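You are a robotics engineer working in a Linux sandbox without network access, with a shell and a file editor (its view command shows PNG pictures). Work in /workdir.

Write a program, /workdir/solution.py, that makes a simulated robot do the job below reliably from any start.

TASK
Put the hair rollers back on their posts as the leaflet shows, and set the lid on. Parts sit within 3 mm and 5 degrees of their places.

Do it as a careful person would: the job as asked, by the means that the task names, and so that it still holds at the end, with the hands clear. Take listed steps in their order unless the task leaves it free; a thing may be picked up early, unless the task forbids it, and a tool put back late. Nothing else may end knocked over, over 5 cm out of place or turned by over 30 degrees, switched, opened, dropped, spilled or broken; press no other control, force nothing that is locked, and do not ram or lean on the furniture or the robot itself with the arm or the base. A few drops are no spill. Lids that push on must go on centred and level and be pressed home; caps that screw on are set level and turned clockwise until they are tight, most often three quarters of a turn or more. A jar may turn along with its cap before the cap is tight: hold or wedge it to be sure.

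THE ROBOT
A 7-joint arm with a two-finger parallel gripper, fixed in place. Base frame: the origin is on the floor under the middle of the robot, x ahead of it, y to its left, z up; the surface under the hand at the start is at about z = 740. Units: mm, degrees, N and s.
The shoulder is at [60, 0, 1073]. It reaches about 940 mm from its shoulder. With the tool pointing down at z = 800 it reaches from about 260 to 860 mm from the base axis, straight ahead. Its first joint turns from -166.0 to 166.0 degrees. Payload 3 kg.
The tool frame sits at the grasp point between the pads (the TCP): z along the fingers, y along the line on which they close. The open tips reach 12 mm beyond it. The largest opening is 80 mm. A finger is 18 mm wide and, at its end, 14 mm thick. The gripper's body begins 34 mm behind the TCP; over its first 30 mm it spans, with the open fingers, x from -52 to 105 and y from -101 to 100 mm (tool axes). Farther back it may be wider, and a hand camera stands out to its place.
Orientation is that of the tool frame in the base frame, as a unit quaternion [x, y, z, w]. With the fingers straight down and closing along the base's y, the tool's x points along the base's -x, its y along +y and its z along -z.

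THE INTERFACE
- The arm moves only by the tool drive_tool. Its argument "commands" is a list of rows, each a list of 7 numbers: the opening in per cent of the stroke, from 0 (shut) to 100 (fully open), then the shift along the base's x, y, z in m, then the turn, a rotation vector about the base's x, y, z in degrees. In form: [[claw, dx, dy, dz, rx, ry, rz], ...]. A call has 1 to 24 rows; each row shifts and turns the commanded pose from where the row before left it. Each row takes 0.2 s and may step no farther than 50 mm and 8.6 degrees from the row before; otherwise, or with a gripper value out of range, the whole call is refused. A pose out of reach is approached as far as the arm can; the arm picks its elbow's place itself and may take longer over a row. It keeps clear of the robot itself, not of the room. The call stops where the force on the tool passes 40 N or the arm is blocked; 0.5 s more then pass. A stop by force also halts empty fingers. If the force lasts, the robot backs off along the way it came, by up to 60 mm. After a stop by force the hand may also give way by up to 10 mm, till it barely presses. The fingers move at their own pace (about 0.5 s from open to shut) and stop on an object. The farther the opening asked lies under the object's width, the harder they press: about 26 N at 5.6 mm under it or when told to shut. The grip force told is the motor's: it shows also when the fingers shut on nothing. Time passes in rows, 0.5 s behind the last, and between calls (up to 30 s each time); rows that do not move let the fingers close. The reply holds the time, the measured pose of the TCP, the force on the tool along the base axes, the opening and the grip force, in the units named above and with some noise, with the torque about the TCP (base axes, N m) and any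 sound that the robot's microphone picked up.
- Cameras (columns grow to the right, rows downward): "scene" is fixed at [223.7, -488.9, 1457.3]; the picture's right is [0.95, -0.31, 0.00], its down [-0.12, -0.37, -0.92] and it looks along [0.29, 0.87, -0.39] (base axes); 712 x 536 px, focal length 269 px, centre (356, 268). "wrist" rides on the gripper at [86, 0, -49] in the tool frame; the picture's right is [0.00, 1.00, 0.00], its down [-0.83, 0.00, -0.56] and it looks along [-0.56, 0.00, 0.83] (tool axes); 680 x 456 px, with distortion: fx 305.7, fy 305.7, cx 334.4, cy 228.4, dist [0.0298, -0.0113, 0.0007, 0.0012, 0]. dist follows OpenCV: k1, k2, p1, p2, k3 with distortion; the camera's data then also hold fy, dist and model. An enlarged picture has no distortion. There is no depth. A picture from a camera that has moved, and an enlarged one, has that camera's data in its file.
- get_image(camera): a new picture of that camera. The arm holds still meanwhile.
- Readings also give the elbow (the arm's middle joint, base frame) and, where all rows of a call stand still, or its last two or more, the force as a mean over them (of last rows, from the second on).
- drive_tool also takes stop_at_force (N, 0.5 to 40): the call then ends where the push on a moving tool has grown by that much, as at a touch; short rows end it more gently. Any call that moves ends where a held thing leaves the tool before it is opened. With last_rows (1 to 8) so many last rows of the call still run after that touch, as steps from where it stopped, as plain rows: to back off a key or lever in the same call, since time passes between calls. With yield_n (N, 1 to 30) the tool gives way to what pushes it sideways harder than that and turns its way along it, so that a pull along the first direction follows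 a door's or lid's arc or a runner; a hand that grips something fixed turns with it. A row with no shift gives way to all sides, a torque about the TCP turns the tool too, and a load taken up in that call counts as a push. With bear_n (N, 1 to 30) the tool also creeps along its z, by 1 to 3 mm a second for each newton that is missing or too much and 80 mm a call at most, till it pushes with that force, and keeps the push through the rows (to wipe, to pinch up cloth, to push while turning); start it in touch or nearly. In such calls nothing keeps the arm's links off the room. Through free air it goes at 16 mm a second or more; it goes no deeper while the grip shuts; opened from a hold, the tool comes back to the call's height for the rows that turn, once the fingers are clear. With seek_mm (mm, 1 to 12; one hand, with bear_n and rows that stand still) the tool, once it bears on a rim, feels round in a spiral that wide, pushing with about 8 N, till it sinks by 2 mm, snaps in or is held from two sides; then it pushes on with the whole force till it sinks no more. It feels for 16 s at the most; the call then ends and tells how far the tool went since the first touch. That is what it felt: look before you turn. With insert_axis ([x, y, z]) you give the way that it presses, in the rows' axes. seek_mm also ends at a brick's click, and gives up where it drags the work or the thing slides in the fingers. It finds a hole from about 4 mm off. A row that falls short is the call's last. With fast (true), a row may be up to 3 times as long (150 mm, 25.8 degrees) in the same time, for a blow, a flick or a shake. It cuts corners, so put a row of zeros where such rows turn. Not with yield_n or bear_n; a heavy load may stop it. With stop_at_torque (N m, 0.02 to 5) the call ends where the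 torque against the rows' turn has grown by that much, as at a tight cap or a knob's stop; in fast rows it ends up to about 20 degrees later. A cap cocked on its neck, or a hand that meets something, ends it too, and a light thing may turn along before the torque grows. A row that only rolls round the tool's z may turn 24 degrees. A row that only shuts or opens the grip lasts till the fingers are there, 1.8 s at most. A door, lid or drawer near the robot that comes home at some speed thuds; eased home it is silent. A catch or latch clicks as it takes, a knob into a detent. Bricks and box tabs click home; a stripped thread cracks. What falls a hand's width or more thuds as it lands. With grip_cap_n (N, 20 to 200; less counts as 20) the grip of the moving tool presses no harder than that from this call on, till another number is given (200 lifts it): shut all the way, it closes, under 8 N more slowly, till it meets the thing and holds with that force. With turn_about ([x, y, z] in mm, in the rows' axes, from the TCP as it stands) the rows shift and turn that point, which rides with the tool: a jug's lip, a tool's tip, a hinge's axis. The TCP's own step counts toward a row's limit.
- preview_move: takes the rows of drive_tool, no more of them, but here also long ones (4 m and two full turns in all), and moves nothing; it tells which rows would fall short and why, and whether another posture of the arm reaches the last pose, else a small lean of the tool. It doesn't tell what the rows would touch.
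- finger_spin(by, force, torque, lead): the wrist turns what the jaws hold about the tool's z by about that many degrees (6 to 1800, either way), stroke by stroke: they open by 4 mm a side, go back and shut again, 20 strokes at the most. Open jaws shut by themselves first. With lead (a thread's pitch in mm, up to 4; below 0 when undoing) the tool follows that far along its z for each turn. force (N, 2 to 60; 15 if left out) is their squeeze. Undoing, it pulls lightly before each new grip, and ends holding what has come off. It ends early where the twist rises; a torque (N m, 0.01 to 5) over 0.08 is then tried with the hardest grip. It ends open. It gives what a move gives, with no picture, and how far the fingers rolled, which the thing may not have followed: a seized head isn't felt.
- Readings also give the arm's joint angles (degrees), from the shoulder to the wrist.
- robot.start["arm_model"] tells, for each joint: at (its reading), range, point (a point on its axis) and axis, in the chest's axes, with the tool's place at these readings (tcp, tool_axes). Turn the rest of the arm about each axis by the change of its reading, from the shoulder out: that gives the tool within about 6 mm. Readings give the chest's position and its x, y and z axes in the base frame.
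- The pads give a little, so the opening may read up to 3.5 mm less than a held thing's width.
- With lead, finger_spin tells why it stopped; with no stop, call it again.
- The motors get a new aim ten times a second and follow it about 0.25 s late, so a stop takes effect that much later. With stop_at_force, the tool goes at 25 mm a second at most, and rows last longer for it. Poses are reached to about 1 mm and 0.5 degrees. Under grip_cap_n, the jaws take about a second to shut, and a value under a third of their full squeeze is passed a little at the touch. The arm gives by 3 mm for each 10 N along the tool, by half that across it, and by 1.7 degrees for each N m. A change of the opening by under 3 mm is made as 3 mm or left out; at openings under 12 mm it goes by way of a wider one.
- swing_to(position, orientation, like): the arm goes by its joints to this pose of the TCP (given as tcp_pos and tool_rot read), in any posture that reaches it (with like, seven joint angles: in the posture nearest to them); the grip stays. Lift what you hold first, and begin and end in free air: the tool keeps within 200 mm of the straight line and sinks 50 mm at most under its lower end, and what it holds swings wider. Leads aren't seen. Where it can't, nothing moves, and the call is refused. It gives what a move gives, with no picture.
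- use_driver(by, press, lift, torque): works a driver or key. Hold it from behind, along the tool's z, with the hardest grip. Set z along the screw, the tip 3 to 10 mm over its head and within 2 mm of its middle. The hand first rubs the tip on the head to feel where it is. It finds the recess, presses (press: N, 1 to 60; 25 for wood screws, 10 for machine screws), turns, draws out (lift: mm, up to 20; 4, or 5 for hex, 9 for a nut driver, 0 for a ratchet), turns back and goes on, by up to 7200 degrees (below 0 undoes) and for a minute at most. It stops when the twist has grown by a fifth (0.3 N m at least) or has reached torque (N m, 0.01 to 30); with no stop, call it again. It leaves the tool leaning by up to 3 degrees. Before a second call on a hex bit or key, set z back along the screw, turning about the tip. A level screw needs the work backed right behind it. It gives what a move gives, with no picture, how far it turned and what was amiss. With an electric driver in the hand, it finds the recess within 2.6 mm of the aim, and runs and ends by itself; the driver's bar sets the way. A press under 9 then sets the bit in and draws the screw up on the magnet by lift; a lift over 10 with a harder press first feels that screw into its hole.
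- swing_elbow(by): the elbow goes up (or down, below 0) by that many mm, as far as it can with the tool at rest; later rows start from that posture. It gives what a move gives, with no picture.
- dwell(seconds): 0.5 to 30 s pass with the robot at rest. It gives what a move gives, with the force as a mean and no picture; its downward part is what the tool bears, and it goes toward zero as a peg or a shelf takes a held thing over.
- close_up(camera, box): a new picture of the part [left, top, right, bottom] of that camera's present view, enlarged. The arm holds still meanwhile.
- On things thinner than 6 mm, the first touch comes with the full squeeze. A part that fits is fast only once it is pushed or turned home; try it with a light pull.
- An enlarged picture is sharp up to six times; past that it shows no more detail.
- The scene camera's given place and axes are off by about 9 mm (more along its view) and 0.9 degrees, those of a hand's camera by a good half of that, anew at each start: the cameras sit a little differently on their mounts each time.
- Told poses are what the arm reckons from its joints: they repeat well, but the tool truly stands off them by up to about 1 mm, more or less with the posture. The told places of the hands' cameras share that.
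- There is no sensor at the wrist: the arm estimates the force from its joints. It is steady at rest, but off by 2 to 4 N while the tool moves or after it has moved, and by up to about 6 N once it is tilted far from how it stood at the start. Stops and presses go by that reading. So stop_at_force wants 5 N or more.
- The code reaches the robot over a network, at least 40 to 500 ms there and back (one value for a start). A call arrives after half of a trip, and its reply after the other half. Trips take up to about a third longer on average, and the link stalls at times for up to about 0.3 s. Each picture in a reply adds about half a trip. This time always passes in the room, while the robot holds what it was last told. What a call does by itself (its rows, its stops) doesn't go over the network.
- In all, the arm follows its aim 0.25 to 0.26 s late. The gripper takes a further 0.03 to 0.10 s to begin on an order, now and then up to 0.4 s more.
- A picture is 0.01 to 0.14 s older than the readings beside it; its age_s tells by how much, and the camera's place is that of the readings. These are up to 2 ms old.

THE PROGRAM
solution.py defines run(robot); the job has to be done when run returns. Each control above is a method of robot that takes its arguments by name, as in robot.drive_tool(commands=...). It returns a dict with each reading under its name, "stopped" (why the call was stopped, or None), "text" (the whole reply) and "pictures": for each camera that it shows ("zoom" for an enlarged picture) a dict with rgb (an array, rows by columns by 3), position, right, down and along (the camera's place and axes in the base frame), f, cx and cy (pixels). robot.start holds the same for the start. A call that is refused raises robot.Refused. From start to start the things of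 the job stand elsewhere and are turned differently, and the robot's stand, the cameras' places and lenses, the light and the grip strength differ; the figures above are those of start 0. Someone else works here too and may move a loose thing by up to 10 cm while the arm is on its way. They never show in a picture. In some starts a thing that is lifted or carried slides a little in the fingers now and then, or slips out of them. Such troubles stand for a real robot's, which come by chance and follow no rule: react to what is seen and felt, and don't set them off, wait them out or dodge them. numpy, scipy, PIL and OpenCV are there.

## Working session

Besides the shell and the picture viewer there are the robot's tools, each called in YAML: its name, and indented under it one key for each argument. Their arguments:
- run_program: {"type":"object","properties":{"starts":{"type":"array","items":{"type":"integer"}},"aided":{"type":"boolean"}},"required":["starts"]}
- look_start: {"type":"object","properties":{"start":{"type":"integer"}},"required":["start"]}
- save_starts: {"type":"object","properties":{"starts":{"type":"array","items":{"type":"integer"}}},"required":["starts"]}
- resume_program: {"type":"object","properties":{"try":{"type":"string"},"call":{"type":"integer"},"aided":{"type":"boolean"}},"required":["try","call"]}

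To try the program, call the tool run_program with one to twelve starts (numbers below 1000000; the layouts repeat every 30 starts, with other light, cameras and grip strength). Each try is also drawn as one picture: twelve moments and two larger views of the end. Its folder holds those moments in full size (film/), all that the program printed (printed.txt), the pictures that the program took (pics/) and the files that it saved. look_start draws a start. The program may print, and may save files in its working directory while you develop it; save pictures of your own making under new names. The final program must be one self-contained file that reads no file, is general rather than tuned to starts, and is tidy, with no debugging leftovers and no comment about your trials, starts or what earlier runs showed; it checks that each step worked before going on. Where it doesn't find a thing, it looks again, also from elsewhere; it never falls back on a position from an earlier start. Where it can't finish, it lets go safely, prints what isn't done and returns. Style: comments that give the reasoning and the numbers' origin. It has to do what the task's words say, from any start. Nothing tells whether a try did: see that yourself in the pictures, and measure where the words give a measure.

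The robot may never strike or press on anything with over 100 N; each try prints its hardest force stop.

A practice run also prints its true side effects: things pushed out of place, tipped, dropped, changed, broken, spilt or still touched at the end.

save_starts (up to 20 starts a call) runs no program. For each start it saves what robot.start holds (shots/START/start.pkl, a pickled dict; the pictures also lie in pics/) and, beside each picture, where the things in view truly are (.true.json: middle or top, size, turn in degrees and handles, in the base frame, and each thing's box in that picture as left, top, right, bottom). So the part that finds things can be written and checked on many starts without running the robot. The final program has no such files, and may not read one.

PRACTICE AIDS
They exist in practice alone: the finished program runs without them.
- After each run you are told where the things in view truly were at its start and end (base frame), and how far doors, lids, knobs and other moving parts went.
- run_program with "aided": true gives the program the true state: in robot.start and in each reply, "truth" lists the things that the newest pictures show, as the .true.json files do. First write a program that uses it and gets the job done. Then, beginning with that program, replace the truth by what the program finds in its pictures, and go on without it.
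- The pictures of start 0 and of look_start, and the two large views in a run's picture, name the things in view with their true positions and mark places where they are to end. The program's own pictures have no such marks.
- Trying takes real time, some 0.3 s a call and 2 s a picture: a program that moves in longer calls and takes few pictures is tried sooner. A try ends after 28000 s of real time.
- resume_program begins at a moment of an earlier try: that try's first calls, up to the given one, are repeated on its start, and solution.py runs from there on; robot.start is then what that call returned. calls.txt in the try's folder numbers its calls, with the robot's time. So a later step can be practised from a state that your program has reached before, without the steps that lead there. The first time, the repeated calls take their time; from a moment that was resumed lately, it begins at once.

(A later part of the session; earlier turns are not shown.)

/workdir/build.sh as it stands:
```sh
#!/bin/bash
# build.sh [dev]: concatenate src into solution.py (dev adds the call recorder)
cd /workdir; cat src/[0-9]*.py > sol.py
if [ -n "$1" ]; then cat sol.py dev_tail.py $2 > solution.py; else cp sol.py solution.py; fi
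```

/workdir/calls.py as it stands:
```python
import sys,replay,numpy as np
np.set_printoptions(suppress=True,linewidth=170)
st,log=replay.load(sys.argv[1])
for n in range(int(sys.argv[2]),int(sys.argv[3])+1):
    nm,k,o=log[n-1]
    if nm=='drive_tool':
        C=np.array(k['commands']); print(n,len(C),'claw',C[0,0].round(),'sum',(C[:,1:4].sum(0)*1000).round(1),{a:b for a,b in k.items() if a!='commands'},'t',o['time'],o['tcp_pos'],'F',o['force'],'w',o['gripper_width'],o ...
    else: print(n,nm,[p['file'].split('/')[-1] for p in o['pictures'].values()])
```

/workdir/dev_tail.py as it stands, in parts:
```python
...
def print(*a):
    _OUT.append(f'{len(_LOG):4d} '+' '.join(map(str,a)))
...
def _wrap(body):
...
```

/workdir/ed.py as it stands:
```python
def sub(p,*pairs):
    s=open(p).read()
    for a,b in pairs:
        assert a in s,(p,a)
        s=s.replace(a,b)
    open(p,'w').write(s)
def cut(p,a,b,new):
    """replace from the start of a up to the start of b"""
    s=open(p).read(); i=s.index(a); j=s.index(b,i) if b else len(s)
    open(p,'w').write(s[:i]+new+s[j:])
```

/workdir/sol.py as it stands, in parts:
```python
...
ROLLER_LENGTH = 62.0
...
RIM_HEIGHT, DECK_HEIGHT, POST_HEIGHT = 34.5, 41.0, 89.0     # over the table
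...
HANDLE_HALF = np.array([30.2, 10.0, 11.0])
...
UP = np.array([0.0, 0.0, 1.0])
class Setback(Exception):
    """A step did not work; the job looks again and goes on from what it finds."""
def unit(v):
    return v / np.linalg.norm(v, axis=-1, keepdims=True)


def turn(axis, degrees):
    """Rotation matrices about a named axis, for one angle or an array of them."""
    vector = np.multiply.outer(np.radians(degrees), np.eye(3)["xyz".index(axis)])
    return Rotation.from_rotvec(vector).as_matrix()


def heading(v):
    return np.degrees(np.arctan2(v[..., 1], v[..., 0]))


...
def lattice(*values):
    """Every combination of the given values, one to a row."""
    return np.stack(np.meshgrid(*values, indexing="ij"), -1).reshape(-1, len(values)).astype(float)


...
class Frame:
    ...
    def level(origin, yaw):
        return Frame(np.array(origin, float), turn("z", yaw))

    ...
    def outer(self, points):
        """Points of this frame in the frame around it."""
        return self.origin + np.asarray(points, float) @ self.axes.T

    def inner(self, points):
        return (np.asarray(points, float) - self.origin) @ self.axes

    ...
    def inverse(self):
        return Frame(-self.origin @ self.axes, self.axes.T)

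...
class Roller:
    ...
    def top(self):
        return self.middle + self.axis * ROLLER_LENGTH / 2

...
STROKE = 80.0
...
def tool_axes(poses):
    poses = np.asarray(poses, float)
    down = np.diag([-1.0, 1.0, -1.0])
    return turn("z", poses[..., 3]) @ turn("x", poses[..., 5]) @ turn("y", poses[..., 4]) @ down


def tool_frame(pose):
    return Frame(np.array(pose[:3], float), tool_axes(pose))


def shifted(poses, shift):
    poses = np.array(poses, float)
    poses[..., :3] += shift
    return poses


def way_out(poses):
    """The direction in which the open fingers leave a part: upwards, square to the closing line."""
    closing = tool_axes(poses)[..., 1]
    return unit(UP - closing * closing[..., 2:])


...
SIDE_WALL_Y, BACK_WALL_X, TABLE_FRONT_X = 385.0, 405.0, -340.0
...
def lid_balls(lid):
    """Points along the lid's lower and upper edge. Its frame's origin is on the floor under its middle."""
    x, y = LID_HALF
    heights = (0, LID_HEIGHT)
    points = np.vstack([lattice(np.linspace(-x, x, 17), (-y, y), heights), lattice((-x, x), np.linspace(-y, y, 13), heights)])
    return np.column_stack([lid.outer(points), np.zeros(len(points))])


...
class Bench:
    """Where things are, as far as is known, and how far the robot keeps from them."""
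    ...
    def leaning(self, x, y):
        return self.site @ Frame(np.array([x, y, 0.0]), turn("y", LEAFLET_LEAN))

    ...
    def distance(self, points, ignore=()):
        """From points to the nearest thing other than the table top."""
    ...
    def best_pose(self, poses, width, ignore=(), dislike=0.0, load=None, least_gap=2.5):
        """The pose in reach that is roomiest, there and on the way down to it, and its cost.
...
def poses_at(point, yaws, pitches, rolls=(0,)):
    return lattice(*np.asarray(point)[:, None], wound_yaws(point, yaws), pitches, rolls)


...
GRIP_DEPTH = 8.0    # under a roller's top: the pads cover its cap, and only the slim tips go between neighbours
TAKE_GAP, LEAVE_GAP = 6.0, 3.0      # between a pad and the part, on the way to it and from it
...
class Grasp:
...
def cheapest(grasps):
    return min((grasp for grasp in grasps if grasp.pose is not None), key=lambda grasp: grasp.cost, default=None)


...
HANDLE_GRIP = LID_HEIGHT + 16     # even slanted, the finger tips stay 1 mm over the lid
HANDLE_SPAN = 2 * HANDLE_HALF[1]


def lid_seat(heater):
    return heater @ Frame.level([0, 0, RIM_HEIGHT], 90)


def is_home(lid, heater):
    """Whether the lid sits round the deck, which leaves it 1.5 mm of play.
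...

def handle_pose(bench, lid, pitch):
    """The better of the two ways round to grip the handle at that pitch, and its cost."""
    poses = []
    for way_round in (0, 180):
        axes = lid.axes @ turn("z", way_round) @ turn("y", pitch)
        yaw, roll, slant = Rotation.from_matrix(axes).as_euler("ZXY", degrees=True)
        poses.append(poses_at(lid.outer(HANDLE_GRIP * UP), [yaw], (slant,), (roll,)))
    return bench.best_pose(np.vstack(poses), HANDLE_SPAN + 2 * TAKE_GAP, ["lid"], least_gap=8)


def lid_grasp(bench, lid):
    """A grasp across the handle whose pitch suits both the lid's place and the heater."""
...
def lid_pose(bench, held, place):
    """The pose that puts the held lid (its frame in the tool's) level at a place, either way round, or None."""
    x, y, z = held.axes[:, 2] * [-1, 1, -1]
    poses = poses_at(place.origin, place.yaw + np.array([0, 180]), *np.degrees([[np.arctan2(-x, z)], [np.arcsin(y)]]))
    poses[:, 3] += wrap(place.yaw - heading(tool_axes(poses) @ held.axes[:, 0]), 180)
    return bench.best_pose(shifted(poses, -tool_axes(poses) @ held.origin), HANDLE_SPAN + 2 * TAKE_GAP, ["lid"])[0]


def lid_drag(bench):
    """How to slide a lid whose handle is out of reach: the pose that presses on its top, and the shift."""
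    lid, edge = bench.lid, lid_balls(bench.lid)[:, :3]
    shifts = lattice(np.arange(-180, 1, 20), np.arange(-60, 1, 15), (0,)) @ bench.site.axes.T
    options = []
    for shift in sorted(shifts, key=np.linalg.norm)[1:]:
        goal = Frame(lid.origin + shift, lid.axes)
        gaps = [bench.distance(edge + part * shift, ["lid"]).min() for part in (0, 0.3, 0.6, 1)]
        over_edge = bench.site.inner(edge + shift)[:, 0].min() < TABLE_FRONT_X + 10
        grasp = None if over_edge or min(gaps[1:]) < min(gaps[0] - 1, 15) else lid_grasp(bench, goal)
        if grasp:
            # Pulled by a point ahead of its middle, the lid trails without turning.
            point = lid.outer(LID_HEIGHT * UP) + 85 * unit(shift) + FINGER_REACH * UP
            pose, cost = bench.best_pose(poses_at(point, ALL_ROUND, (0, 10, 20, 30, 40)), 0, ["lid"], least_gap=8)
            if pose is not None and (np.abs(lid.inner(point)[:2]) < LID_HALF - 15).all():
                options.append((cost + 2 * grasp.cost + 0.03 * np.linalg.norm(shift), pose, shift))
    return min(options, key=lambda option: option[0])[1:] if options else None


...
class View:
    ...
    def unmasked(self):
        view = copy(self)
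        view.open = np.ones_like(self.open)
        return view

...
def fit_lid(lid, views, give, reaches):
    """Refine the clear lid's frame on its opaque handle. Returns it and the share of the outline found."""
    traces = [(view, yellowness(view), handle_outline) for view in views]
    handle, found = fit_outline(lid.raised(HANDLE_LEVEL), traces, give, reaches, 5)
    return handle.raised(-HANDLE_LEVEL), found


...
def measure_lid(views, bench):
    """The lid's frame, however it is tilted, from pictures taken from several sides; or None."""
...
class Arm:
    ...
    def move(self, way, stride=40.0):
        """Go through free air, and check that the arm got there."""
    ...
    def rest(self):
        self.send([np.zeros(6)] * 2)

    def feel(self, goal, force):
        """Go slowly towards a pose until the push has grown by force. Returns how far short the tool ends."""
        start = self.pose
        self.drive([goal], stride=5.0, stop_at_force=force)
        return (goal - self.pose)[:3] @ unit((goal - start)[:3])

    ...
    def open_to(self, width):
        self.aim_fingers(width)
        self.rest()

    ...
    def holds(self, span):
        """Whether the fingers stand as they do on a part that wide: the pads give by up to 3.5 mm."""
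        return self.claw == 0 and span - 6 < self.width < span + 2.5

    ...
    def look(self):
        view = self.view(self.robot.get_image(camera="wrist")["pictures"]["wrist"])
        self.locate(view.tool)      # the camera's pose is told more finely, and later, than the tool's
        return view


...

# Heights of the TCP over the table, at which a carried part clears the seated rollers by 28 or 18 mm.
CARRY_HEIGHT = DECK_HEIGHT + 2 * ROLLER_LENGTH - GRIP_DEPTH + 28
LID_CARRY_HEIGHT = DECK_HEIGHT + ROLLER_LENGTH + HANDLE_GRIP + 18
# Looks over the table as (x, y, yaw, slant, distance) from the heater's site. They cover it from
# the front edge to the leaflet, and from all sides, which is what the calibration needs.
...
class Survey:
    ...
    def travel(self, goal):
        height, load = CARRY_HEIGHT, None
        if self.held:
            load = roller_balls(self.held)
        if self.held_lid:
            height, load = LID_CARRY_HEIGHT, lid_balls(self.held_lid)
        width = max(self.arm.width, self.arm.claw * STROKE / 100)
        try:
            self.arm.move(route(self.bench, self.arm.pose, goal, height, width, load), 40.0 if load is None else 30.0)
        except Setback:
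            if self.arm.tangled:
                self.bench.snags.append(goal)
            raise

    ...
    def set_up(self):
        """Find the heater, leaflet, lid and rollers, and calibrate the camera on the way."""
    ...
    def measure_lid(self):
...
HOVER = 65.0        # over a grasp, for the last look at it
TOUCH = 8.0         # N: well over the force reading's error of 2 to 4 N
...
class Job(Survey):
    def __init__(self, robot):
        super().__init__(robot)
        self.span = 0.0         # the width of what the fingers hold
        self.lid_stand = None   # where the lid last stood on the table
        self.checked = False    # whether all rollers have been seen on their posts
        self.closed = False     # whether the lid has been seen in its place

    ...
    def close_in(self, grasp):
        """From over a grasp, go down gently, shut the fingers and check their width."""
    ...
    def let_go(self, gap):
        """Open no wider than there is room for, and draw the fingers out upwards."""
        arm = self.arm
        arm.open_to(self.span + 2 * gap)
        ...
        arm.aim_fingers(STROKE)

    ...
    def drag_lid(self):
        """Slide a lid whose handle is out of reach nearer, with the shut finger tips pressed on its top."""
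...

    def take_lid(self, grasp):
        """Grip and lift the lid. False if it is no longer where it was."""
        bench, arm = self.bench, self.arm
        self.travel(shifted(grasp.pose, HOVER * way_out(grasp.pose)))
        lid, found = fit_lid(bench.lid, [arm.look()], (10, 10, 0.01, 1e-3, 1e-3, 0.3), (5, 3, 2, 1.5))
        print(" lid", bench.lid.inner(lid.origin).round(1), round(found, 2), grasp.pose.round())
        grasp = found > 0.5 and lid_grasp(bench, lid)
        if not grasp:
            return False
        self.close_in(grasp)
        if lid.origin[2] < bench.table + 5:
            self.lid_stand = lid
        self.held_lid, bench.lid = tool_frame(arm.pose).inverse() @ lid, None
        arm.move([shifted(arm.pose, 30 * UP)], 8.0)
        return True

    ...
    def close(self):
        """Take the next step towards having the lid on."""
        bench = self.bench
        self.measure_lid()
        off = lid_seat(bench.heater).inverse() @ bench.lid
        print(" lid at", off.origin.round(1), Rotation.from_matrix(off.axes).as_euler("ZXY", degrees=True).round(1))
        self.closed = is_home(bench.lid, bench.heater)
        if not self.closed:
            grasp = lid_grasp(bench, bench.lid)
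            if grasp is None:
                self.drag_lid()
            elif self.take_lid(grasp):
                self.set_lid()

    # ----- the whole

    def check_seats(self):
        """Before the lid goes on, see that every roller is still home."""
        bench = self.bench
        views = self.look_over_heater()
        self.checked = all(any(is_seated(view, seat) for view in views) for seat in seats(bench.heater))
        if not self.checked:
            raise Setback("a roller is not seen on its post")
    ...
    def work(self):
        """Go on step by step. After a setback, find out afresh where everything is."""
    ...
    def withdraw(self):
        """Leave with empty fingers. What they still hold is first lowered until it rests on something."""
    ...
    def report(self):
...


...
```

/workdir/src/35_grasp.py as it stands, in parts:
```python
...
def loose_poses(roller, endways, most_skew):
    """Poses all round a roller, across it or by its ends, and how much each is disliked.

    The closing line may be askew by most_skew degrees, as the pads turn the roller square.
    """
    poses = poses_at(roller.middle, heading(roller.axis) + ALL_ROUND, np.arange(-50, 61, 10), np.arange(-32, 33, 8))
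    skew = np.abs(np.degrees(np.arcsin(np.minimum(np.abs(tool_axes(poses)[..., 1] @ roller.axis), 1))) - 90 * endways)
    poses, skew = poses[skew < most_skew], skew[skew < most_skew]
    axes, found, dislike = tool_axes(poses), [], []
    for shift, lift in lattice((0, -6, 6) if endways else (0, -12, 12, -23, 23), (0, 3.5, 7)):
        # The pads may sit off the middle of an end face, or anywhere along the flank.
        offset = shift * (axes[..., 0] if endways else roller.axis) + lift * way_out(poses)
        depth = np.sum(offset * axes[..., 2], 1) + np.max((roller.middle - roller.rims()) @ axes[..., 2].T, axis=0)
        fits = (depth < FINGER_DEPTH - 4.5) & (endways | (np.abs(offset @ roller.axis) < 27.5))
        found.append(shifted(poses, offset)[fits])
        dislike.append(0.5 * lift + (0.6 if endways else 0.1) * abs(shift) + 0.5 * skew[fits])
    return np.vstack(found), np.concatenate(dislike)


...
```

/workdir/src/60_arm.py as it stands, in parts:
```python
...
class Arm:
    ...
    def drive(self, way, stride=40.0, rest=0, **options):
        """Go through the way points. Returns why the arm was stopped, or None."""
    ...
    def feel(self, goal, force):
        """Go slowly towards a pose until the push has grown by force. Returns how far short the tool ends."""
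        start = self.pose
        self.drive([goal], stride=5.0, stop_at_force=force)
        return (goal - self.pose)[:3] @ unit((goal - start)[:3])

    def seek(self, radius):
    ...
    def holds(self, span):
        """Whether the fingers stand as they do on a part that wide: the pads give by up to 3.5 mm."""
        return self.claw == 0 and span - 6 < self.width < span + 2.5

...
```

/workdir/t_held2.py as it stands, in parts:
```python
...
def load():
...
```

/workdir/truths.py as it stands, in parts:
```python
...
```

```bash
cd /workdir && python3 calls.py 024_start38 458 464 | cut -c1-420; python3 - <<'EOF'
import pickle
st,log=pickle.load(open('runs/024_start38/log.pkl','rb'))
print(log[460][2]['text'])
print(log[460][1])
EOF
```

```text
458 3 claw 0.0 sum [ -2.9  12.6 -14.5] {} t 991.6 [583.8, 387.5, 910.8] F [0.4, 0.1, 0.0] w 25.7 29.4 
459 get_image ['507_wrist.png']
460 4 claw 0.0 sum [  1.4  -2.4 -19.4] {} t 993.1 [585.2, 385.3, 891.4] F [1.3, 0.9, -1.6] w 25.7 30.0 
461 12 claw 0.0 sum [  0.2   0.  -57.9] {'stop_at_force': 10.0} t 996.4 [585.5, 384.6, 835.3] F [2.0, 2.4, 0.3] w 25.7 29.0 stopped in row 12: the force on the tool passed its limit at 40 N (the readings are from after the stop); the commanded pose is now the measured one
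462 2 claw 39.0 sum [0. 0. 0.] {} t 997.5 [585.5, 384.6, 835.3] F [2.0, 2.2, 0.0] w 30.7 0.0 
463 7 claw 39.0 sum [-0.1  0.1 65. ] {} t 999.5 [585.1, 385.1, 900.6] F [0.0, 2.3, -2.4] w 30.7 0.0 
464 get_image ['512_wrist.png']
time: 996.4
tcp_pos: [585.5, 384.6, 835.3]
tool_rot: [-0.388, 0.922, 0.0, 0.002]
force: [2.0, 2.4, 0.3]
torque: [-0.09, 0.26, -0.18]
gripper_width: 25.7
grasp_force: 29.0
joint angles: [64.3, 40.8, -30.8, 102.8, 28.6, 44.2, -27.0]
elbow: [210.8, 215.8, 1266.1]
joints allow a turn about the tool's z of: [160.0, -230.0]
chest position: [0.1, 0.0, 1073.1]
chest axes: [[1.0, 0.0, 0.0], [0.0, 1.0, 0.0], [0.0, 0.0, 1.0]]
stops so far: 1, the hardest at 40 N
stopped in row 12: the force on the tool passed its limit at 40 N (the readings are from after the stop); the commanded pose is now the measured one
{'commands': [[0.0, 1.5117727574875063e-05, 2.2913428781521363e-06, -0.0048250160025919515, -0.0012795008398918705, 0.011609493794919561, -0.012089886383022453], [0.0, 1.5117727574875063e-05, 2.2913428781521363e-06, -0.0048250160025919515, -0.0012770550182644258, 0.011609764383276745, -0.012088718996771618], [0.0, 1.5117727574875063e-05, 2.2913428780952928e-06, -0.0048250160025919515, -0.0012746090315821383, 0.01161003435082029, -0.012087551610318457], [0.0, 1.5117727574875063e-05, 2.2913428781521363e-06, -0.0048250160025919515, -0.0012721628800202282, 0.011610303697469624, -0.0120863842236746], [0.0, 1.5117727574875063e-05, 2.2913428781521363e-06, -0.0048250160025919515, -0.001269716563754046, 0.011610572423144729, -0.012085216836870152], [0.0, 1.5117727574875063e-05, 2.2913428781521363e-06, -0.004825016002592065, -0.0012672700829589206, 0.01161084052776531, -0.012084049449909498], [0.0, 1.5117727574761375e-05, 2.2913428781521363e-06, -0.0048250160025919515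, -0.0012648234378102336, 0.011611108011251233, -0.01208288206282845], [0.0, 1.5117727574875063e-05, 2.2913428781521363e-06, -0.0048250160025919515, -0.0012623766284834477, 0.01161137487352246, -0.012081714675642617], [0.0, 1.5117727574875063e-05, 2.2913428781521363e-06, -0.0048250160025919515, -0.0012599296551539503, 0.011611641114498908, -0.012080547288368132], [0.0, 1.5117727574875063e-05, 2.2913428780952928e-06, -0.0048250160025919515, -0.0012574825179972055, 0.011611906734100586, -0.01207937990101516], [0.0, 1.5117727574875063e-05, 2.2913428781521363e-06, -0.0048250160025919515, -0.0012550352171887852, 0.011612171732247671, -0.012078212513630301], [0.0, 1.5117727574875063e-05, 2.2913428781521363e-06, -0.0048250160025919515, -0.001252587752904202, 0.011612436108860135, -0.012077045126197348]], 'stop_at_force': 10.0}
```

```bash
cd /workdir && cat ed.py | head -20; python3 - <<'EOF'
from ed import *
sub('src/60_arm.py','''        start = self.pose
        self.drive([goal], stride=5.0, stop_at_force=force)
        return (goal - self.pose)[:3] @ unit((goal - start)[:3])
''','''        way = goal - self.pose
        length = np.linalg.norm(way[:3])
        # The touch is expected in the last 10 mm; at half the pace there, it doesn't knock.
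        self.drive([goal - way * left / length for left in (10, 7.5, 5, 2.5) if left < length] + [goal],
                   stride=5.0, stop_at_force=force)
        return (goal - self.pose)[:3] @ way[:3] / length
''')
sub('src/60_arm.py','''        """Whether the fingers stand as they do on a part that wide: the pads give by up to 3.5 mm."""
        return self.claw == 0 and span - 6 < self.width < span + 2.5''','''        """Whether the fingers stand as on a part that wide: the pads give by up to 3.5 mm, and it may sit askew."""
        return self.claw == 0 and span - 6 < self.width < span + 4.5''')
sub('src/35_grasp.py','''dislike.append(0.5 * lift + (0.6 if endways else 0.1) * abs(shift) + 0.5 * skew[fits])''','''dislike.append(0.5 * lift + (0.6 * abs(shift) + skew[fits] if endways else 0.1 * abs(shift) + 0.5 * skew[fits]))''')
EOF
cat slips.py; python3 slips.py 019; python3 slips.py 024; python3 slips.py 018
```

```text
def sub(p,*pairs):
    s=open(p).read()
    for a,b in pairs:
        assert a in s,(p,a)
        s=s.replace(a,b)
    open(p,'w').write(s)
def cut(p,a,b,new):
    """replace from the start of a up to the start of b"""
    s=open(p).read(); i=s.index(a); j=s.index(b,i) if b else len(s)
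    open(p,'w').write(s[:i]+new+s[j:])
import glob,pickle,sys,numpy as np
from truths import HEAT
tot=0
for f in sorted(glob.glob(f'runs/{sys.argv[1] if sys.argv[1:] else ""}*/log.pkl')):
    st,log=pickle.load(open(f,'rb')); s=int(f.split('start')[1].split('/')[0].split('_')[0])
    if not log or len(log[0])!=3: continue
    lifts=sum(1 for nm,k,o in log if k.get('grip_cap_n')); tot+=lifts
    ev=[]
    for n,(nm,k,o) in enumerate(log,1):
        if o.get('stopped') and 'left the tool' in o['stopped']:
            m=max(i for i in range(n) if log[i][0]=='drive_tool' and log[i][1]['commands'][0][0]>0)
            ev.append((n,np.round(np.array(o['tcp_pos'])-[*HEAT[s%30][:2],740]).tolist(),'from',np.round(np.array(log[m][2]['tcp_pos'])-[*HEAT[s%30][:2],740]).tolist(),round(o['time']-log[m][2]['time'],1)))
    if lifts or ev: print(f.split('/')[1],lifts,ev)
print(tot)
019_start30 3 []
019_start38 21 [(78, [-113.0, -139.0, 185.0], 'from', [-127.0, -166.0, 55.0], 3.4)]
019_start45 21 [(175, [-142.0, -130.0, 169.0], 'from', [-142.0, -130.0, 53.0], 2.6)]
019_start47 18 []
019_start48 20 []
019_start50 19 []
019_start59 21 []
123
024_start135 18 []
024_start137 18 []
024_start138 21 [(25, [-224.0, -127.0, 84.0], 'from', [-223.0, -127.0, 54.0], 1.7)]
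024_start140 17 []
024_start149 18 []
024_start150 19 [(142, [189.0, -241.0, 15.0], 'from', [189.0, -241.0, 15.0], 0.0)]
024_start38 25 [(77, [-111.0, -347.0, 84.0], 'from', [-111.0, -347.0, 55.0], 1.8), (197, [168.0, -185.0, 254.0], 'from', [185.0, -202.0, 54.0], 4.1), (251, [40.0, -207.0, 139.0], 'from', [40.0, -206.0, 16.0], 2.8), (552, [-172.0, 237.0, 225.0], 'from', [-165.0, 249.0, 94.0], 3.2), (571, [-162.0, 266.0, 209.0], 'from', [-161.0, 266.0, 94.0], 2.9)]
024_start41 17 []
153
018_start1 1 []
018_start15 1 []
018_start23 1 []
018_start8 4 []
7Traceback (most recent call last):
  File "<stdin>", line 2, in <module>
  File "/workdir/ed.py", line 3, in sub
    for a,b in pairs:
        ^^^
ValueError: too many values to unpack (expected 2)
```

```bash
cd /workdir && python3 - <<'EOF'
from ed import *
sub('src/60_arm.py',('''        start = self.pose
        self.drive([goal], stride=5.0, stop_at_force=force)
        return (goal - self.pose)[:3] @ unit((goal - start)[:3])
''','''        way = goal - self.pose
        length = np.linalg.norm(way[:3])
        # The touch is expected in the last 10 mm; at half the pace there, it doesn't knock.
        self.drive([goal - way * left / length for left in (10, 7.5, 5, 2.5) if left < length] + [goal],
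                   stride=5.0, stop_at_force=force)
        return (goal - self.pose)[:3] @ way[:3] / length
'''),('''        """Whether the fingers stand as they do on a part that wide: the pads give by up to 3.5 mm."""
        return self.claw == 0 and span - 6 < self.width < span + 2.5''','''        """Whether the fingers stand as on a part that wide: the pads give by up to 3.5 mm, and it may sit askew."""
        return self.claw == 0 and span - 6 < self.width < span + 4.5'''))
sub('src/35_grasp.py',('''dislike.append(0.5 * lift + (0.6 if endways else 0.1) * abs(shift) + 0.5 * skew[fits])''','''dislike.append(0.5 * lift + (0.6 * abs(shift) + skew[fits] if endways else 0.1 * abs(shift) + 0.5 * skew[fits]))'''))
EOF
grep -n "" runs/024_start150/out.txt | sed -n 28,45p | cut -c1-200; python3 calls.py 024_start150 138 146 | cut -c1-250; grep -n "lid" runs/024_start140/out.txt
```

```text
28: 108   load 31.8 foot [ 1.  -0.2  0.1] top [-0.2 -0.2  0.1] 1.0
29: 108   heater [ 0.5  1.  -0. ] 0.74
30: 110   mount 5 [633. 358. 835.  37.   0.   0.] 1.7
31: 116  take medium [696.  -3. 771.] [0. 0. 1.] True [696.  -3. 794. -75. -10.   0.] 3
32: 123   load 31.4 foot [ 0.5 -0.1  0.2] top [-0.  -0.1  0.4] 0.97
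33: 123   heater [-0.  -0.1 -0. ] 0.66
34: 125   mount 6 [633. 302. 835.  38. -10.  -0.] 1.9
35: 135   anyhow medium [845.3  85.9 754.9] [ 0.98 -0.18  0.01] 0.92 1.0
36: 139  take medium [845.  86. 755.] [ 1.  -0.2  0. ] True [823.  90. 755.  -3.   0.   0.] 6
37: 142    [stopped: stopped in row 3: the held thing left the tool; the commanded pose is now the measured one]
38: 146   load 31.0 foot [-1.2  0.   0.2] top [-1.1  0.  -1.3] 0.91
39: 149   load 31.0 foot [-0.8 -0.   0.5] top [-0.7 -0.  -3.2] 0.86
40: 152   load 30.9 foot [ 0. -0.  0.] top [ 0. -0.  0.] 0.97
41: 153   down [394. 291. 756.  23.   4.   0.] 4.1 [415.7 299.6 757.2] [0.92 0.38 0.01]
42: 163   anyhow medium [417.4 297.2 754.9] [0.9  0.44 0.02] 0.92 1.0
43: 169  take medium [417. 297. 755.] [0.9 0.4 0. ] True [436. 306. 756.  26.  41.   0.] 7
44: 175   load 31.4 foot [ 0.5 -0.1 -0.8] top [-0.2 -0.1  0. ] 1.0
45: 179   load 31.4 foot [-0.7 -0.   0.2] top [-0.2 -0.  -0.3] 0.98
138 11 claw 100.0 sum [ 44.3  -8.3 -52. ] {} t 316.9 [822.7, 89.4, 820.3] F [1.0, -1.8, -0.4] w 79.5 0.0 
139 get_image ['169_wrist.png']
140 3 claw 53.0 sum [  0.2   0.5 -20.5] {} t 318.7 [822.9, 90.7, 799.9] F [0.0, -1.5, -0.8] w 42.6 0.1 
141 10 claw 53.0 sum [ -0.2  -0.6 -45.3] {'stop_at_force': 8.0} t 321.4 [823.7, 89.3, 755.1] F [0.5, -1.1, 0.2] w 42.6 0.0 
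142 5 claw 44.0 sum [0. 0. 0.] {'grip_cap_n': 30.0} t 322.8 [823.6, 89.1, 755.0] F [0.7, -1.3, 0.2] w 31.4 14.8 stopped in row 3: the held thing left the tool; the commanded pose is now the measured one
143 2 claw 0.0 sum [0. 0. 0.] {} t 323.9 [823.6, 89.1, 755.0] F [0.6, -1.3, 0.3] w 31.0 25.2 
144 4 claw 0.0 sum [-0. -0. 30.] {} t 325.4 [823.0, 89.4, 784.5] F [1.0, -0.6, -2.3] w 31.0 25.0 
145 6 claw 0.0 sum [  0.    0.  140.6] {} t 327.2 [823.0, 88.6, 925.2] F [0.9, -0.8, -1.9] w 31.0 24.6 
146 get_image ['176_wrist.png']
73: 286  lid at [273.9 -21.  -33.9] [-90.5  -0.    0. ]
74: 289  lid [-0.5 -0.4  0. ] 1.0 [656. 603. 834. 180.  32.  -0.]
79: 311  lid at [-0.2 -0.1  0.5] [-0.2  0.   0. ]
80: 312 Done: the rollers are on their posts and the lid is on.
```

```bash
cd /workdir && cat > dev_liddrop.py <<'EOF'
_FRACTION=0.35
class _DropJob(Job):
    """practice probe: lets go of the lid part way to the heater once, to exercise the recovery"""
    def set_lid(self):
        if not hasattr(self,'dropped'):
            self.dropped=True; b=self.bench; arm=self.arm
            goal=lid_pose(b,self.held_lid,lid_seat(b.heater)); goal[2]=b.table+LID_CARRY_HEIGHT
            start=arm.pose.copy(); start[2]=goal[2]
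            arm.move([start,start+_FRACTION*(goal-start)],30); arm.open_to(60); arm.claw=0.0; arm.rest()
            raise Setback(f'PROBE lid dropped at {b.heater.inner(arm.pose[:3]).round()}')
        super().set_lid()
def _probe(robot):
    np.set_printoptions(suppress=True)
    robot.start=dict(robot.start); robot.start['pictures']={c:robot.get_image(camera=c)['pictures'][c] for c in ('scene','wrist')}
    job=_DropJob(robot); job.set_up(); job.work(); job.withdraw(); job.report()
run=_wrap(_probe)
EOF
./build.sh dev dev_liddrop.py; sed -n 272,280p runs/024_start140/calls.txt; grep -n "" runs/024_start140/out.txt | sed -n 68,74p | cut -c1-150
```

```text
272 629.3 s drive_tool
273 631.3 s drive_tool
274 631.4 s get_image
275 634.8 s drive_tool
276 634.9 s get_image
277 639.0 s drive_tool
278 639.1 s get_image
279 642.9 s drive_tool
280 643.0 s get_image
68: 263  take small [655.  90. 771.] [0. 0. 1.] True [655.  90. 794.   8.   0.   0.] 1
69: 269   load 26.1 foot [ 0.6 -0.   0.2] top [-0.1 -0.   0.2] 0.81
70: 269   heater [-0.1  0.2  0. ] 0.81
71: 271   mount 12 [585. 240. 835.  52.  -0.   0.] 1.6
72: 278   refit [ 0.2 -0.3 -0. ] -0.1 0.59
73: 286  lid at [273.9 -21.  -33.9] [-90.5  -0.    0. ]
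74: 289  lid [-0.5 -0.4  0. ] 1.0 [656. 603. 834. 180.  32.  -0.]
```

resume_program:
  try: "024_start140"
  call: 275

```text
start 140: the program ran to its end; ended at 937 s after 140 calls; force stops 0; side effects: none; picture: runs/025_start140/film.png
truly, at the start (base frame, mm): large hair roller middle [414.0, 267.0, 771.0], turned 105.0 degrees; large hair roller middle [498.0, 25.0, 771.0], turned 57.0 degrees; large hair roller middle [659.0, 161.0, 771.0], turned 97.0 degrees; large hair roller middle [908.0, 131.0, 771.0], turned 57.0 degrees; medium hair roller middle [502.0, 185.0, 771.0], turned 112.0 degrees; medium hair roller middle [697.0, 15.0, 771.0], turned 61.0 degrees; medium hair roller middle [801.0, 153.0, 771.0], turned -13.0 degrees; medium hair roller middle [792.0, 45.0, 755.0], turned 124.0 degrees; small hair roller middle [457.0, 101.0, 771.0], turned -111.0 degrees; small hair roller middle [606.0, 167.0, 771.0], turned 71.0 degrees; small hair roller middle [607.0, 89.0, 771.0], turned 87.0 degrees; small hair roller middle [638.0, 42.0, 771.0], turned 63.0 degrees; small hair roller middle [718.0, 126.0, 752.0], turned -20.0 degrees; clear lid middle [656.0, 603.0, 789.0], turned -1.0 degrees; roller heater middle [635.0, 330.0, 784.0], turned -90.0 degrees; white pump middle [618.0, -80.0, 812.0], turned 90.0 degrees
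truly, at the end (base frame, mm): large hair roller middle [687.0, 414.0, 812.0], turned 98.0 degrees; large hair roller middle [686.0, 357.0, 812.0], turned 113.0 degrees; large hair roller middle [687.0, 302.0, 812.0], turned -166.0 degrees; large hair roller middle [687.0, 246.0, 812.0], turned 125.0 degrees; medium hair roller middle [633.0, 414.0, 812.0], turned 131.0 degrees; medium hair roller middle [633.0, 301.0, 812.0], turned 167.0 degrees; medium hair roller middle [633.0, 358.0, 812.0], turned 9.0 degrees; medium hair roller middle [634.0, 246.0, 812.0], turned -174.0 degrees; small hair roller middle [585.0, 419.0, 812.0], turned -88.0 degrees; small hair roller middle [585.0, 284.0, 812.0], turned 64.0 degrees; small hair roller middle [585.0, 375.0, 812.0], turned -172.0 degrees; small hair roller middle [586.0, 330.0, 812.0], turned 116.0 degrees; small hair roller middle [585.0, 240.0, 812.0], turned -76.0 degrees; clear lid middle [687.0, 485.0, 832.0], turned -30.0 degrees; roller heater middle [635.0, 330.0, 784.0], turned -90.0 degrees; screw collar middle [524.0, -70.0, 748.0], turned 90.0 degrees
196 s;   43 Setback: PROBE lid dropped at [ 13. 178. 214.] |   57 Setback: the arm did not get where it was sent ([ 1.  2. 10.  0.  |   72 Setback: the arm did not get where it was sent ([ 1.  1. 10.  0.  |   85 Setback: the lid is out of reach |   94 Setback: the lid is out of reach |  103 Setback: the lid is out of reach |  112 Setback: the lid is out of reach |  121 Setback: the lid is out of reach |  130 Setback: the lid is out of reach |  139 Setback: the lid is out of reach |  140 Not done: the lid is not on.
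```

```bash
cd /workdir && cut -c1-200 runs/025_start140/out.txt; ls runs/025_start140/film | head -20; python3 calls.py 025_start140 52 60 | cut -c1-300
```

```text
  18   refit [ 1.1 -0.9 -0. ] 0.4 0.69
  18 posts [np.float32(1.9), np.float32(1.8)] [635.1 329.7 738.5] [ 0.28 -0.68 11.57  0.5   0.3  -0.32] 0.05971209868211972
  25   refit [ 0.  -0.1  0. ] -0.0 0.58
  33  lid at [273.9 -21.1 -32.4] [-90.4   0.    0. ]
  36  lid [ 0.   0.2 -0. ] 0.99 [656. 604. 834. 180.  32.  -0.]
  43 Setback: PROBE lid dropped at [ 13. 178. 214.]
  55  lid at [147.5 -51.   11.9] [57.8 25.7  0.6]
  55  drag [618. 506. 866.  45.   0.   0.] [-180.   -0.   -0.]
  57 Setback: the arm did not get where it was sent ([ 1.  2. 10.  0.  0.  0.])
  70  lid at [144.6 -47.7  11.5] [59.  24.7 -0.8]
  70  drag [615. 501. 866.   8.   0.   0.] [-160.   -0.   -0.]
  72 Setback: the arm did not get where it was sent ([ 1.  1. 10.  0.  0.  0.])
  85  lid at [140.6 -43.6  13.1] [60.2 27.  -0.4]
  85 Setback: the lid is out of reach
  94  lid at [139.6 -43.8  13.5] [60.4 27.8 -0.1]
  94 Setback: the lid is out of reach
 103  lid at [141.3 -45.9  12.1] [59.8 25.8  0.8]
 103 Setback: the lid is out of reach
 112  lid at [140.7 -44.8  13. ] [60.  26.6  0.4]
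 112 Setback: the lid is out of reach
 121  lid at [140.9 -44.2  12.7] [59.8 26.6  0. ]
 121 Setback: the lid is out of reach
 130  lid at [141.4 -44.7  12.1] [60.2 26.2 -0. ]
 130 Setback: the lid is out of reach
 139  lid at [139.8 -43.6  13.3] [60.8 27.6 -0.5]
 139 Setback: the lid is out of reach
 140 Not done: the lid is not on.
00_0s.png
01_57s.png
02_87s.png
03_130s.png
04_170s.png
05_219s.png
06_277s.png
07_346s.png
08_435s.png
09_618s.png
10_765s.png
11_937s.png
52 12 claw 100.0 sum [-22.4   8.7 -14.7] {} t 752.6 [682.1, 516.8, 1001.2] F [2.2, -2.3, 1.1] w 80.1 0.1 
53 get_image ['371_wrist.png']
54 23 claw 100.0 sum [ 25.9 -33.3  -0.7] {} t 758.0 [708.9, 483.1, 1000.8] F [0.2, -1.1, 0.0] w 80.1 0.1 
55 get_image ['373_wrist.png']
56 13 claw 0.0 sum [ -90.6   22.6 -109.3] {} t 762.9 [619.4, 507.8, 902.0] F [-1.4, -1.6, 17.7] w 0.0 23.5 
57 2 claw 0.0 sum [ -1.2  -2.  -10.7] {} t 763.9 [619.4, 508.1, 901.4] F [-0.2, 0.6, 30.9] w 0.0 23.6 
58 2 claw 0.0 sum [0. 0. 0.] {} t 764.9 [619.3, 508.2, 901.2] F [-0.2, 0.8, 30.7] w 0.0 23.7 
59 5 claw 0.0 sum [  0.    0.  161.8] {} t 766.5 [617.6, 504.3, 1043.6] F [1.9, 0.0, 0.1] w 0.0 23.4 
60 swing_to []
```

View /workdir/runs/025_start140/film.png

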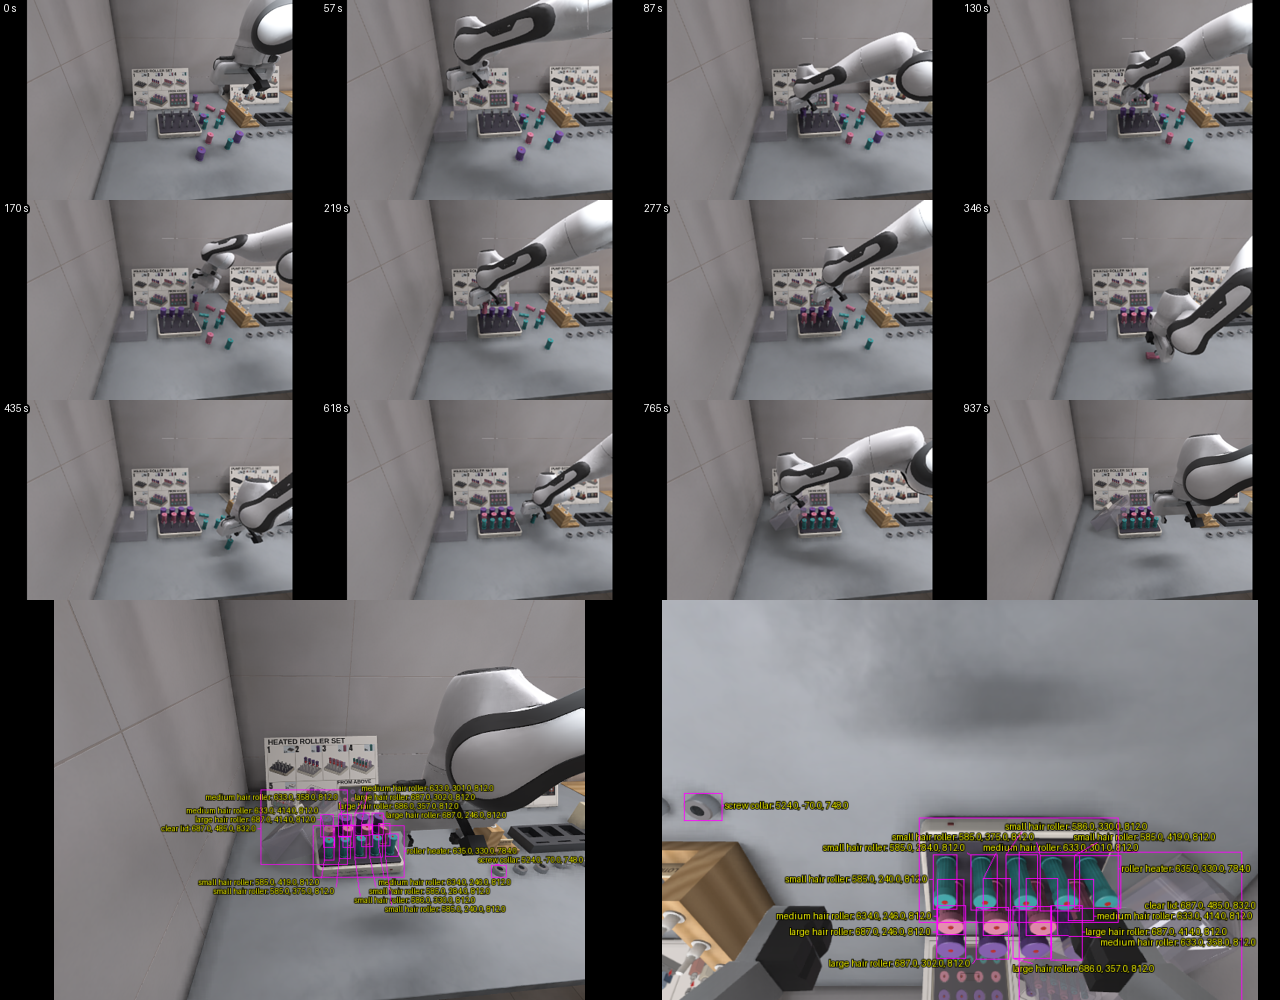

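```bash
cd /workdir && python3 - <<'EOF'
from ed import *
cut('src/35_grasp.py','def handle_pose(','def lid_drag(','''def handle_pose(bench, lid, pitch, endways=False):
    """The better of the two ways round to grip the handle at that pitch, and its cost."""
    poses = []
    for way_round in (0, 180):
        axes = lid.axes @ turn("z", way_round + 90 * endways) @ turn("y", pitch)
        yaw, roll, slant = Rotation.from_matrix(axes).as_euler("ZXY", degrees=True)
        poses.append(poses_at(lid.outer(HANDLE_GRIP * UP), [yaw], (slant,), (roll,)))
    return bench.best_pose(np.vstack(poses), STROKE, ["lid"], least_gap=8)


def closing_grasp(bench, lid):
    """A grasp across the handle whose pitch suits both the lid's place and the heater."""
    options = []
    for pitch in (0, 8, -8, 16, -14, 24, 32):
        (pose, take), (_, leave) = handle_pose(bench, lid, pitch), handle_pose(bench, lid_seat(bench.heater), pitch)
        if np.isfinite(take + leave):
            options.append(Grasp(pose, 2 * HANDLE_HALF[1], take + leave))
    return cheapest(options)


def freeing_grasp(bench, lid):
    """Any grasp of the handle, across it or by its ends, at the pitches that keep the hand off the lid's top."""
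    options = []
    for endways in (False, True):
        for pitch in range(-25, 46, 5):
            pose, cost = handle_pose(bench, lid, pitch, endways)
            options.append(Grasp(pose, 2 * HANDLE_HALF[0 if endways else 1], cost + 0.1 * abs(pitch)))
    return cheapest(options)


def lid_pose(bench, held, place):
    """The pose that puts the held lid (its frame in the tool's) level at a place, either way round, and its cost."""
    x, y, z = held.axes[:, 2] * [-1, 1, -1]
    pitch, roll = np.degrees([np.arctan2(-x, z), np.arcsin(y)])
    yaw = place.yaw - heading(tool_axes([0, 0, 0, 0, pitch, roll]) @ held.axes[:, 0])
    poses = poses_at(place.origin, (yaw, yaw + 180), (pitch,), (roll,))
    return bench.best_pose(shifted(poses, -tool_axes(poses) @ held.origin), STROKE, ["lid"])


def room_for_lid(bench, lid):
    """The gap between the lid in that place and everything else, the table's edge included."""
    edge = lid_balls(lid)[:, :3]
    return min(bench.distance(edge, ["lid"]).min(), bench.site.inner(edge)[:, 0].min() - TABLE_FRONT_X + 10)


def spot_for_lid(bench, held, near):
    """A free place on the table for the held lid, from which it is easy to put on the heater; or None."""
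    options = []
    for x, y, yaw in lattice(np.arange(-220, 61, 40), np.arange(-260, 261, 40), (0, 45, 90, 135)):
        place = bench.site @ Frame.level((x, y, 0), yaw)
        cost = lid_pose(bench, held, place)[1] if room_for_lid(bench, place) > 25 else np.inf
        after = np.isfinite(cost) and closing_grasp(bench, place)
        if after:
            options.append((cost + after.cost + 0.03 * np.linalg.norm(place.origin - near), place))
    return min(options, key=lambda option: option[0])[1] if options else None


''')
sub('src/35_grasp.py',('HANDLE_SPAN = 2 * HANDLE_HALF[1]\n',''),
('''    lid, edge = bench.lid, lid_balls(bench.lid)[:, :3]
''','''    lid = bench.lid
'''),
('''        goal = Frame(lid.origin + shift, lid.axes)
        gaps = [bench.distance(edge + part * shift, ["lid"]).min() for part in (0, 0.3, 0.6, 1)]
        over_edge = bench.site.inner(edge + shift)[:, 0].min() < TABLE_FRONT_X + 10
        grasp = None if over_edge or min(gaps[1:]) < min(gaps[0] - 1, 15) else lid_grasp(bench, goal)
        if grasp:
''','''        way = [Frame(lid.origin + part * shift, lid.axes) for part in (0, 0.3, 0.6, 1)]
        gaps = [room_for_lid(bench, place) for place in way]
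        grasp = min(gaps[1:]) > min(gaps[0] - 1, 15) and closing_grasp(bench, way[-1])
        if grasp:
'''))
sub('src/80_survey.py',('''# Heights of the TCP over the table, at which a carried part clears the seated rollers by 28 or 18 mm.
CARRY_HEIGHT = DECK_HEIGHT + 2 * ROLLER_LENGTH - GRIP_DEPTH + 28
LID_CARRY_HEIGHT = DECK_HEIGHT + ROLLER_LENGTH + HANDLE_GRIP + 18
''','''# Heights over the table at which a carried part clears the seated rollers by 28 or 18 mm.
CARRY_HEIGHT = DECK_HEIGHT + 2 * ROLLER_LENGTH - GRIP_DEPTH + 28    # of the TCP, with a roller
LID_CARRY_HEIGHT = DECK_HEIGHT + ROLLER_LENGTH + 18                 # of the lid's lower edge
'''),
('''            height, load = LID_CARRY_HEIGHT, lid_balls(self.held_lid)
''','''            load = lid_balls(self.held_lid)
            height = LID_CARRY_HEIGHT - (load[:, :3] @ tool_axes(self.arm.pose)[2]).min()
'''))
cut('src/85_job.py','    def take_lid(','    # ----- the whole','''    def take_lid(self, choose):
        """Grip and lift the lid by the grasp that choose gives. False if it is no longer where it was."""
        bench, arm = self.bench, self.arm
        grasp = choose(bench, bench.lid)
        if grasp is None:
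            raise Setback("the hand can't get at the lid's handle")
        self.travel(shifted(grasp.pose, HOVER * way_out(grasp.pose)))
        lid, found = fit_lid(bench.lid, [arm.look()], (10, 10, 0.01, 1e-3, 1e-3, 0.3), (5, 3, 2, 1.5))
        print(" lid", bench.lid.inner(lid.origin).round(1), round(found, 2), grasp.pose.round(), grasp.span)
        grasp = found > 0.5 and choose(bench, lid)
        if not grasp:
            return False
        self.travel(shifted(grasp.pose, HOVER * way_out(grasp.pose)))
        self.close_in(grasp)
        self.held_lid, bench.lid = tool_frame(arm.pose).inverse() @ lid, None
        arm.move([shifted(arm.pose, 30 * UP)], 8.0)
        return True

    def check_lid(self):
        """Look at the handle in the fingers, where it may have slid."""
        view = self.arm.look()
        if not self.arm.holds(self.span):
            raise Setback("the lid has slipped out of the fingers")
        # Between the pads it can only slide along them and swing about them.
        endways = abs(self.held_lid.axes[1, 0]) > 0.7
        give = (1, 10, 10, 1, 0.05, 0.2) if endways else (10, 1, 10, 0.05, 1, 0.2)
        lid, found = fit_lid(view.tool @ self.held_lid, [view.unmasked()], give, (7, 5, 3, 2, 1.5, 1))
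        step = (view.tool @ self.held_lid).inverse() @ lid
        print("  in hand", step.origin.round(1), Rotation.from_matrix(step.axes).as_rotvec(degrees=True).round(1), round(found, 2))
        if found > 0.5:
            self.held_lid = view.tool.inverse() @ lid

    def lower_lid(self, place):
        """Carry the held lid to a place and lower it until it bears. Returns whether it got all the way down."""
        bench, arm = self.bench, self.arm

        def pose_there():
            pose, _ = lid_pose(bench, self.held_lid, place)
            if pose is None:
                raise Setback("the hand has no room to put the lid down")
            return pose

        self.travel(shifted(pose_there(), (bench.table + LID_CARRY_HEIGHT - place.origin[2]) * UP))
        # The last look is taken just before the lid's edge gets to the deck.
        for height in (DECK_HEIGHT - RIM_HEIGHT + 8, -3):
            self.check_lid()
            pose = pose_there()
            arm.move([np.r_[pose[:2], arm.pose[2], pose[3:]]])
            over = arm.feel(shifted(pose, height * UP), TOUCH + 4) + height
            print("  set", pose.round(1), round(over, 1), (arm.pose - pose).round(1), arm.force)
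            if over > max(height, 0) + 3.5:     # resting on the deck's edge it would be 6.5 mm high
                return False
        return True

    def leave_lid(self):
        self.bench.lid = tool_frame(self.arm.pose) @ self.held_lid
        self.let_go(TAKE_GAP)

    def park_lid(self):
        """Stand the held lid on the table, which also frees the heater for a fresh look."""
        place = spot_for_lid(self.bench, self.held_lid, self.arm.pose[:3])
        if place is None:
            raise Setback("there is no room to put the lid down")
        self.lower_lid(place)
        self.leave_lid()
        self.checked = False

    def close(self):
        """Take the next step towards having the lid on."""
        bench = self.bench
        self.measure_lid()
        off = lid_seat(bench.heater).inverse() @ bench.lid
        print(" lid at", off.origin.round(1), Rotation.from_matrix(off.axes).as_euler("ZXY", degrees=True).round(1))
        if is_home(bench.lid, bench.heater):
            self.closed = True
        elif bench.lid.origin[2] > bench.table + 6:     # only standing on the table is it known to be level
            if self.take_lid(freeing_grasp):
                self.park_lid()
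        elif closing_grasp(bench, bench.lid) is None:
            self.drag_lid()
        elif self.take_lid(closing_grasp):
            if not self.lower_lid(lid_seat(bench.heater)):
                raise Setback("the lid does not go down on the heater")
            self.leave_lid()

''')
sub('src/85_job.py',('            self.set_lid()\n','            self.park_lid()\n'),('        self.lid_stand = None   # where the lid last stood on the table\n',''))
EOF
./build.sh dev; grep -n "lid_grasp\|HANDLE_SPAN\|lid_stand\|set_lid" sol.py
cat > t_lean.py <<'EOF'
import numpy as np,time,sys
from sol import *
rng=np.random.default_rng(0)
for hy in (330,380,430,480):
    b=Bench(Frame.level([635,hy,740],0)); b.filled=set(range(13)); b.leaflet=b.leaning(210,0)
    ok=spots=n=0; miss=[]; t=time.time()
    for i in range(40):
        x,y,yaw,tilt,d=rng.uniform(-130,50),rng.uniform(130,180),rng.uniform(0,180),rng.uniform(12,35),rng.uniform(-25,25)
        dirn=90+d+max(-x-40,0)*0.4
        R=Rotation.from_rotvec(np.cross(UP,turn('z',dirn)[:,0])*tilt,degrees=True).as_matrix()@turn('z',yaw)
        lid=Frame(b.site.outer([x,y,0]),R); lid.origin[2]+=740-lid_balls(lid)[:,2].min()
        b.lid=lid; g=freeing_grasp(b,lid); n+=1
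        if g:
            ok+=1
            if ok<4:
                b.lid=None; held=tool_frame(g.pose).inverse()@lid; s=spot_for_lid(b,held,g.pose[:3]); 
                print('  ',g.pose.round(),g.span, s and (b.site.inner(s.origin).round(),round(s.yaw),lid_pose(b,held,s)[0].round()))
        else: miss.append(np.round([x,y,yaw,tilt]).tolist())
    print(hy,ok,n,round(time.time()-t,1),miss[:8])
EOF
python3 t_lean.py
```

```text
   [614. 493. 853.  98.   2.  -2.] 60.4 (array([-100.,  260.,    0.]), 0, array([535., 590., 833.,  90., -10.,  -0.]))
   [655. 526. 884.  43.  -6. -23.] 60.4 (array([-60., 260.,   0.]), 0, array([575., 590., 833.,  90., -15.,  -0.]))
   [648. 480. 862.  65.  10.  -8.] 60.4 (array([-100.,  260.,    0.]), 0, array([535., 590., 833.,  90.,  -0.,   0.]))
330 39 40 13.9 [[-17.0, 176.0, 79.0, 34.0]]
   [555. 545. 868. 120.  11.   4.] 20.0 (array([-140.,  260.,    0.]), 0, array([495., 640., 833.,   0.,  -5.,   0.]))
   [606. 594. 861.  13. -25. -23.] 20.0 (array([-140.,  260.,    0.]), 0, array([495., 640., 833.,  -0., -25.,   0.]))
   [535. 574. 872. 100.   8.   4.] 60.4 (array([-140.,  260.,    0.]), 0, array([495., 640., 833.,  90., -20.,  -0.]))
380 37 40 12.3 [[-2.0, 153.0, 91.0, 30.0], [47.0, 172.0, 76.0, 35.0], [18.0, 150.0, 84.0, 31.0]]
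   [537. 626. 851. 107.  -3.   1.] 60.4 (array([-220.,  180.,    0.]), 90, array([415., 610., 833.,  -0., -15.,   0.]))
   [598. 597. 870.  51.  -8. -11.] 60.4 (array([-220.,  180.,    0.]), 90, array([415., 610., 833.,  -0., -20.,  -0.]))
   [599. 617. 867.  48. -10. -11.] 60.4 (array([-220.,  180.,    0.]), 90, array([415., 610., 833.,  -0., -20.,   0.]))
430 29 40 10.4 [[48.0, 143.0, 150.0, 16.0], [43.0, 166.0, 176.0, 25.0], [21.0, 169.0, 160.0, 27.0], [-5.0, 140.0, 175.0, 27.0], [21.0, 154.0, 86.0, 18.0], [9.0, 171.0, 72.0, 19.0], [-8.0, 158.0, 70.0, 26.0], [38.0, 152.0, 139.0, 24.0]]
   [476. 676. 885. 123.   1.  -6.] 20.0 (array([-220.,  180.,    0.]), 90, array([415., 660., 833.,  90., -25.,  -0.]))
   [616. 635. 862. 211.  26.   8.] 60.4 (array([-220.,  100.,    0.]), 90, array([415., 580., 833.,   0.,  35.,   0.]))
   [574. 663. 866. 202.  36.  22.] 20.0 (array([-220.,   60.,    0.]), 90, array([415., 540., 833.,  90.,  40.,  -0.]))
480 27 40 7.9 [[-10.0, 151.0, 25.0, 27.0], [2.0, 156.0, 84.0, 17.0], [30.0, 134.0, 2.0, 19.0], [45.0, 134.0, 141.0, 23.0], [43.0, 153.0, 171.0, 13.0], [-81.0, 168.0, 78.0, 35.0], [-1.0, 176.0, 170.0, 30.0], [7.0, 173.0, 24.0, 24.0]]
```

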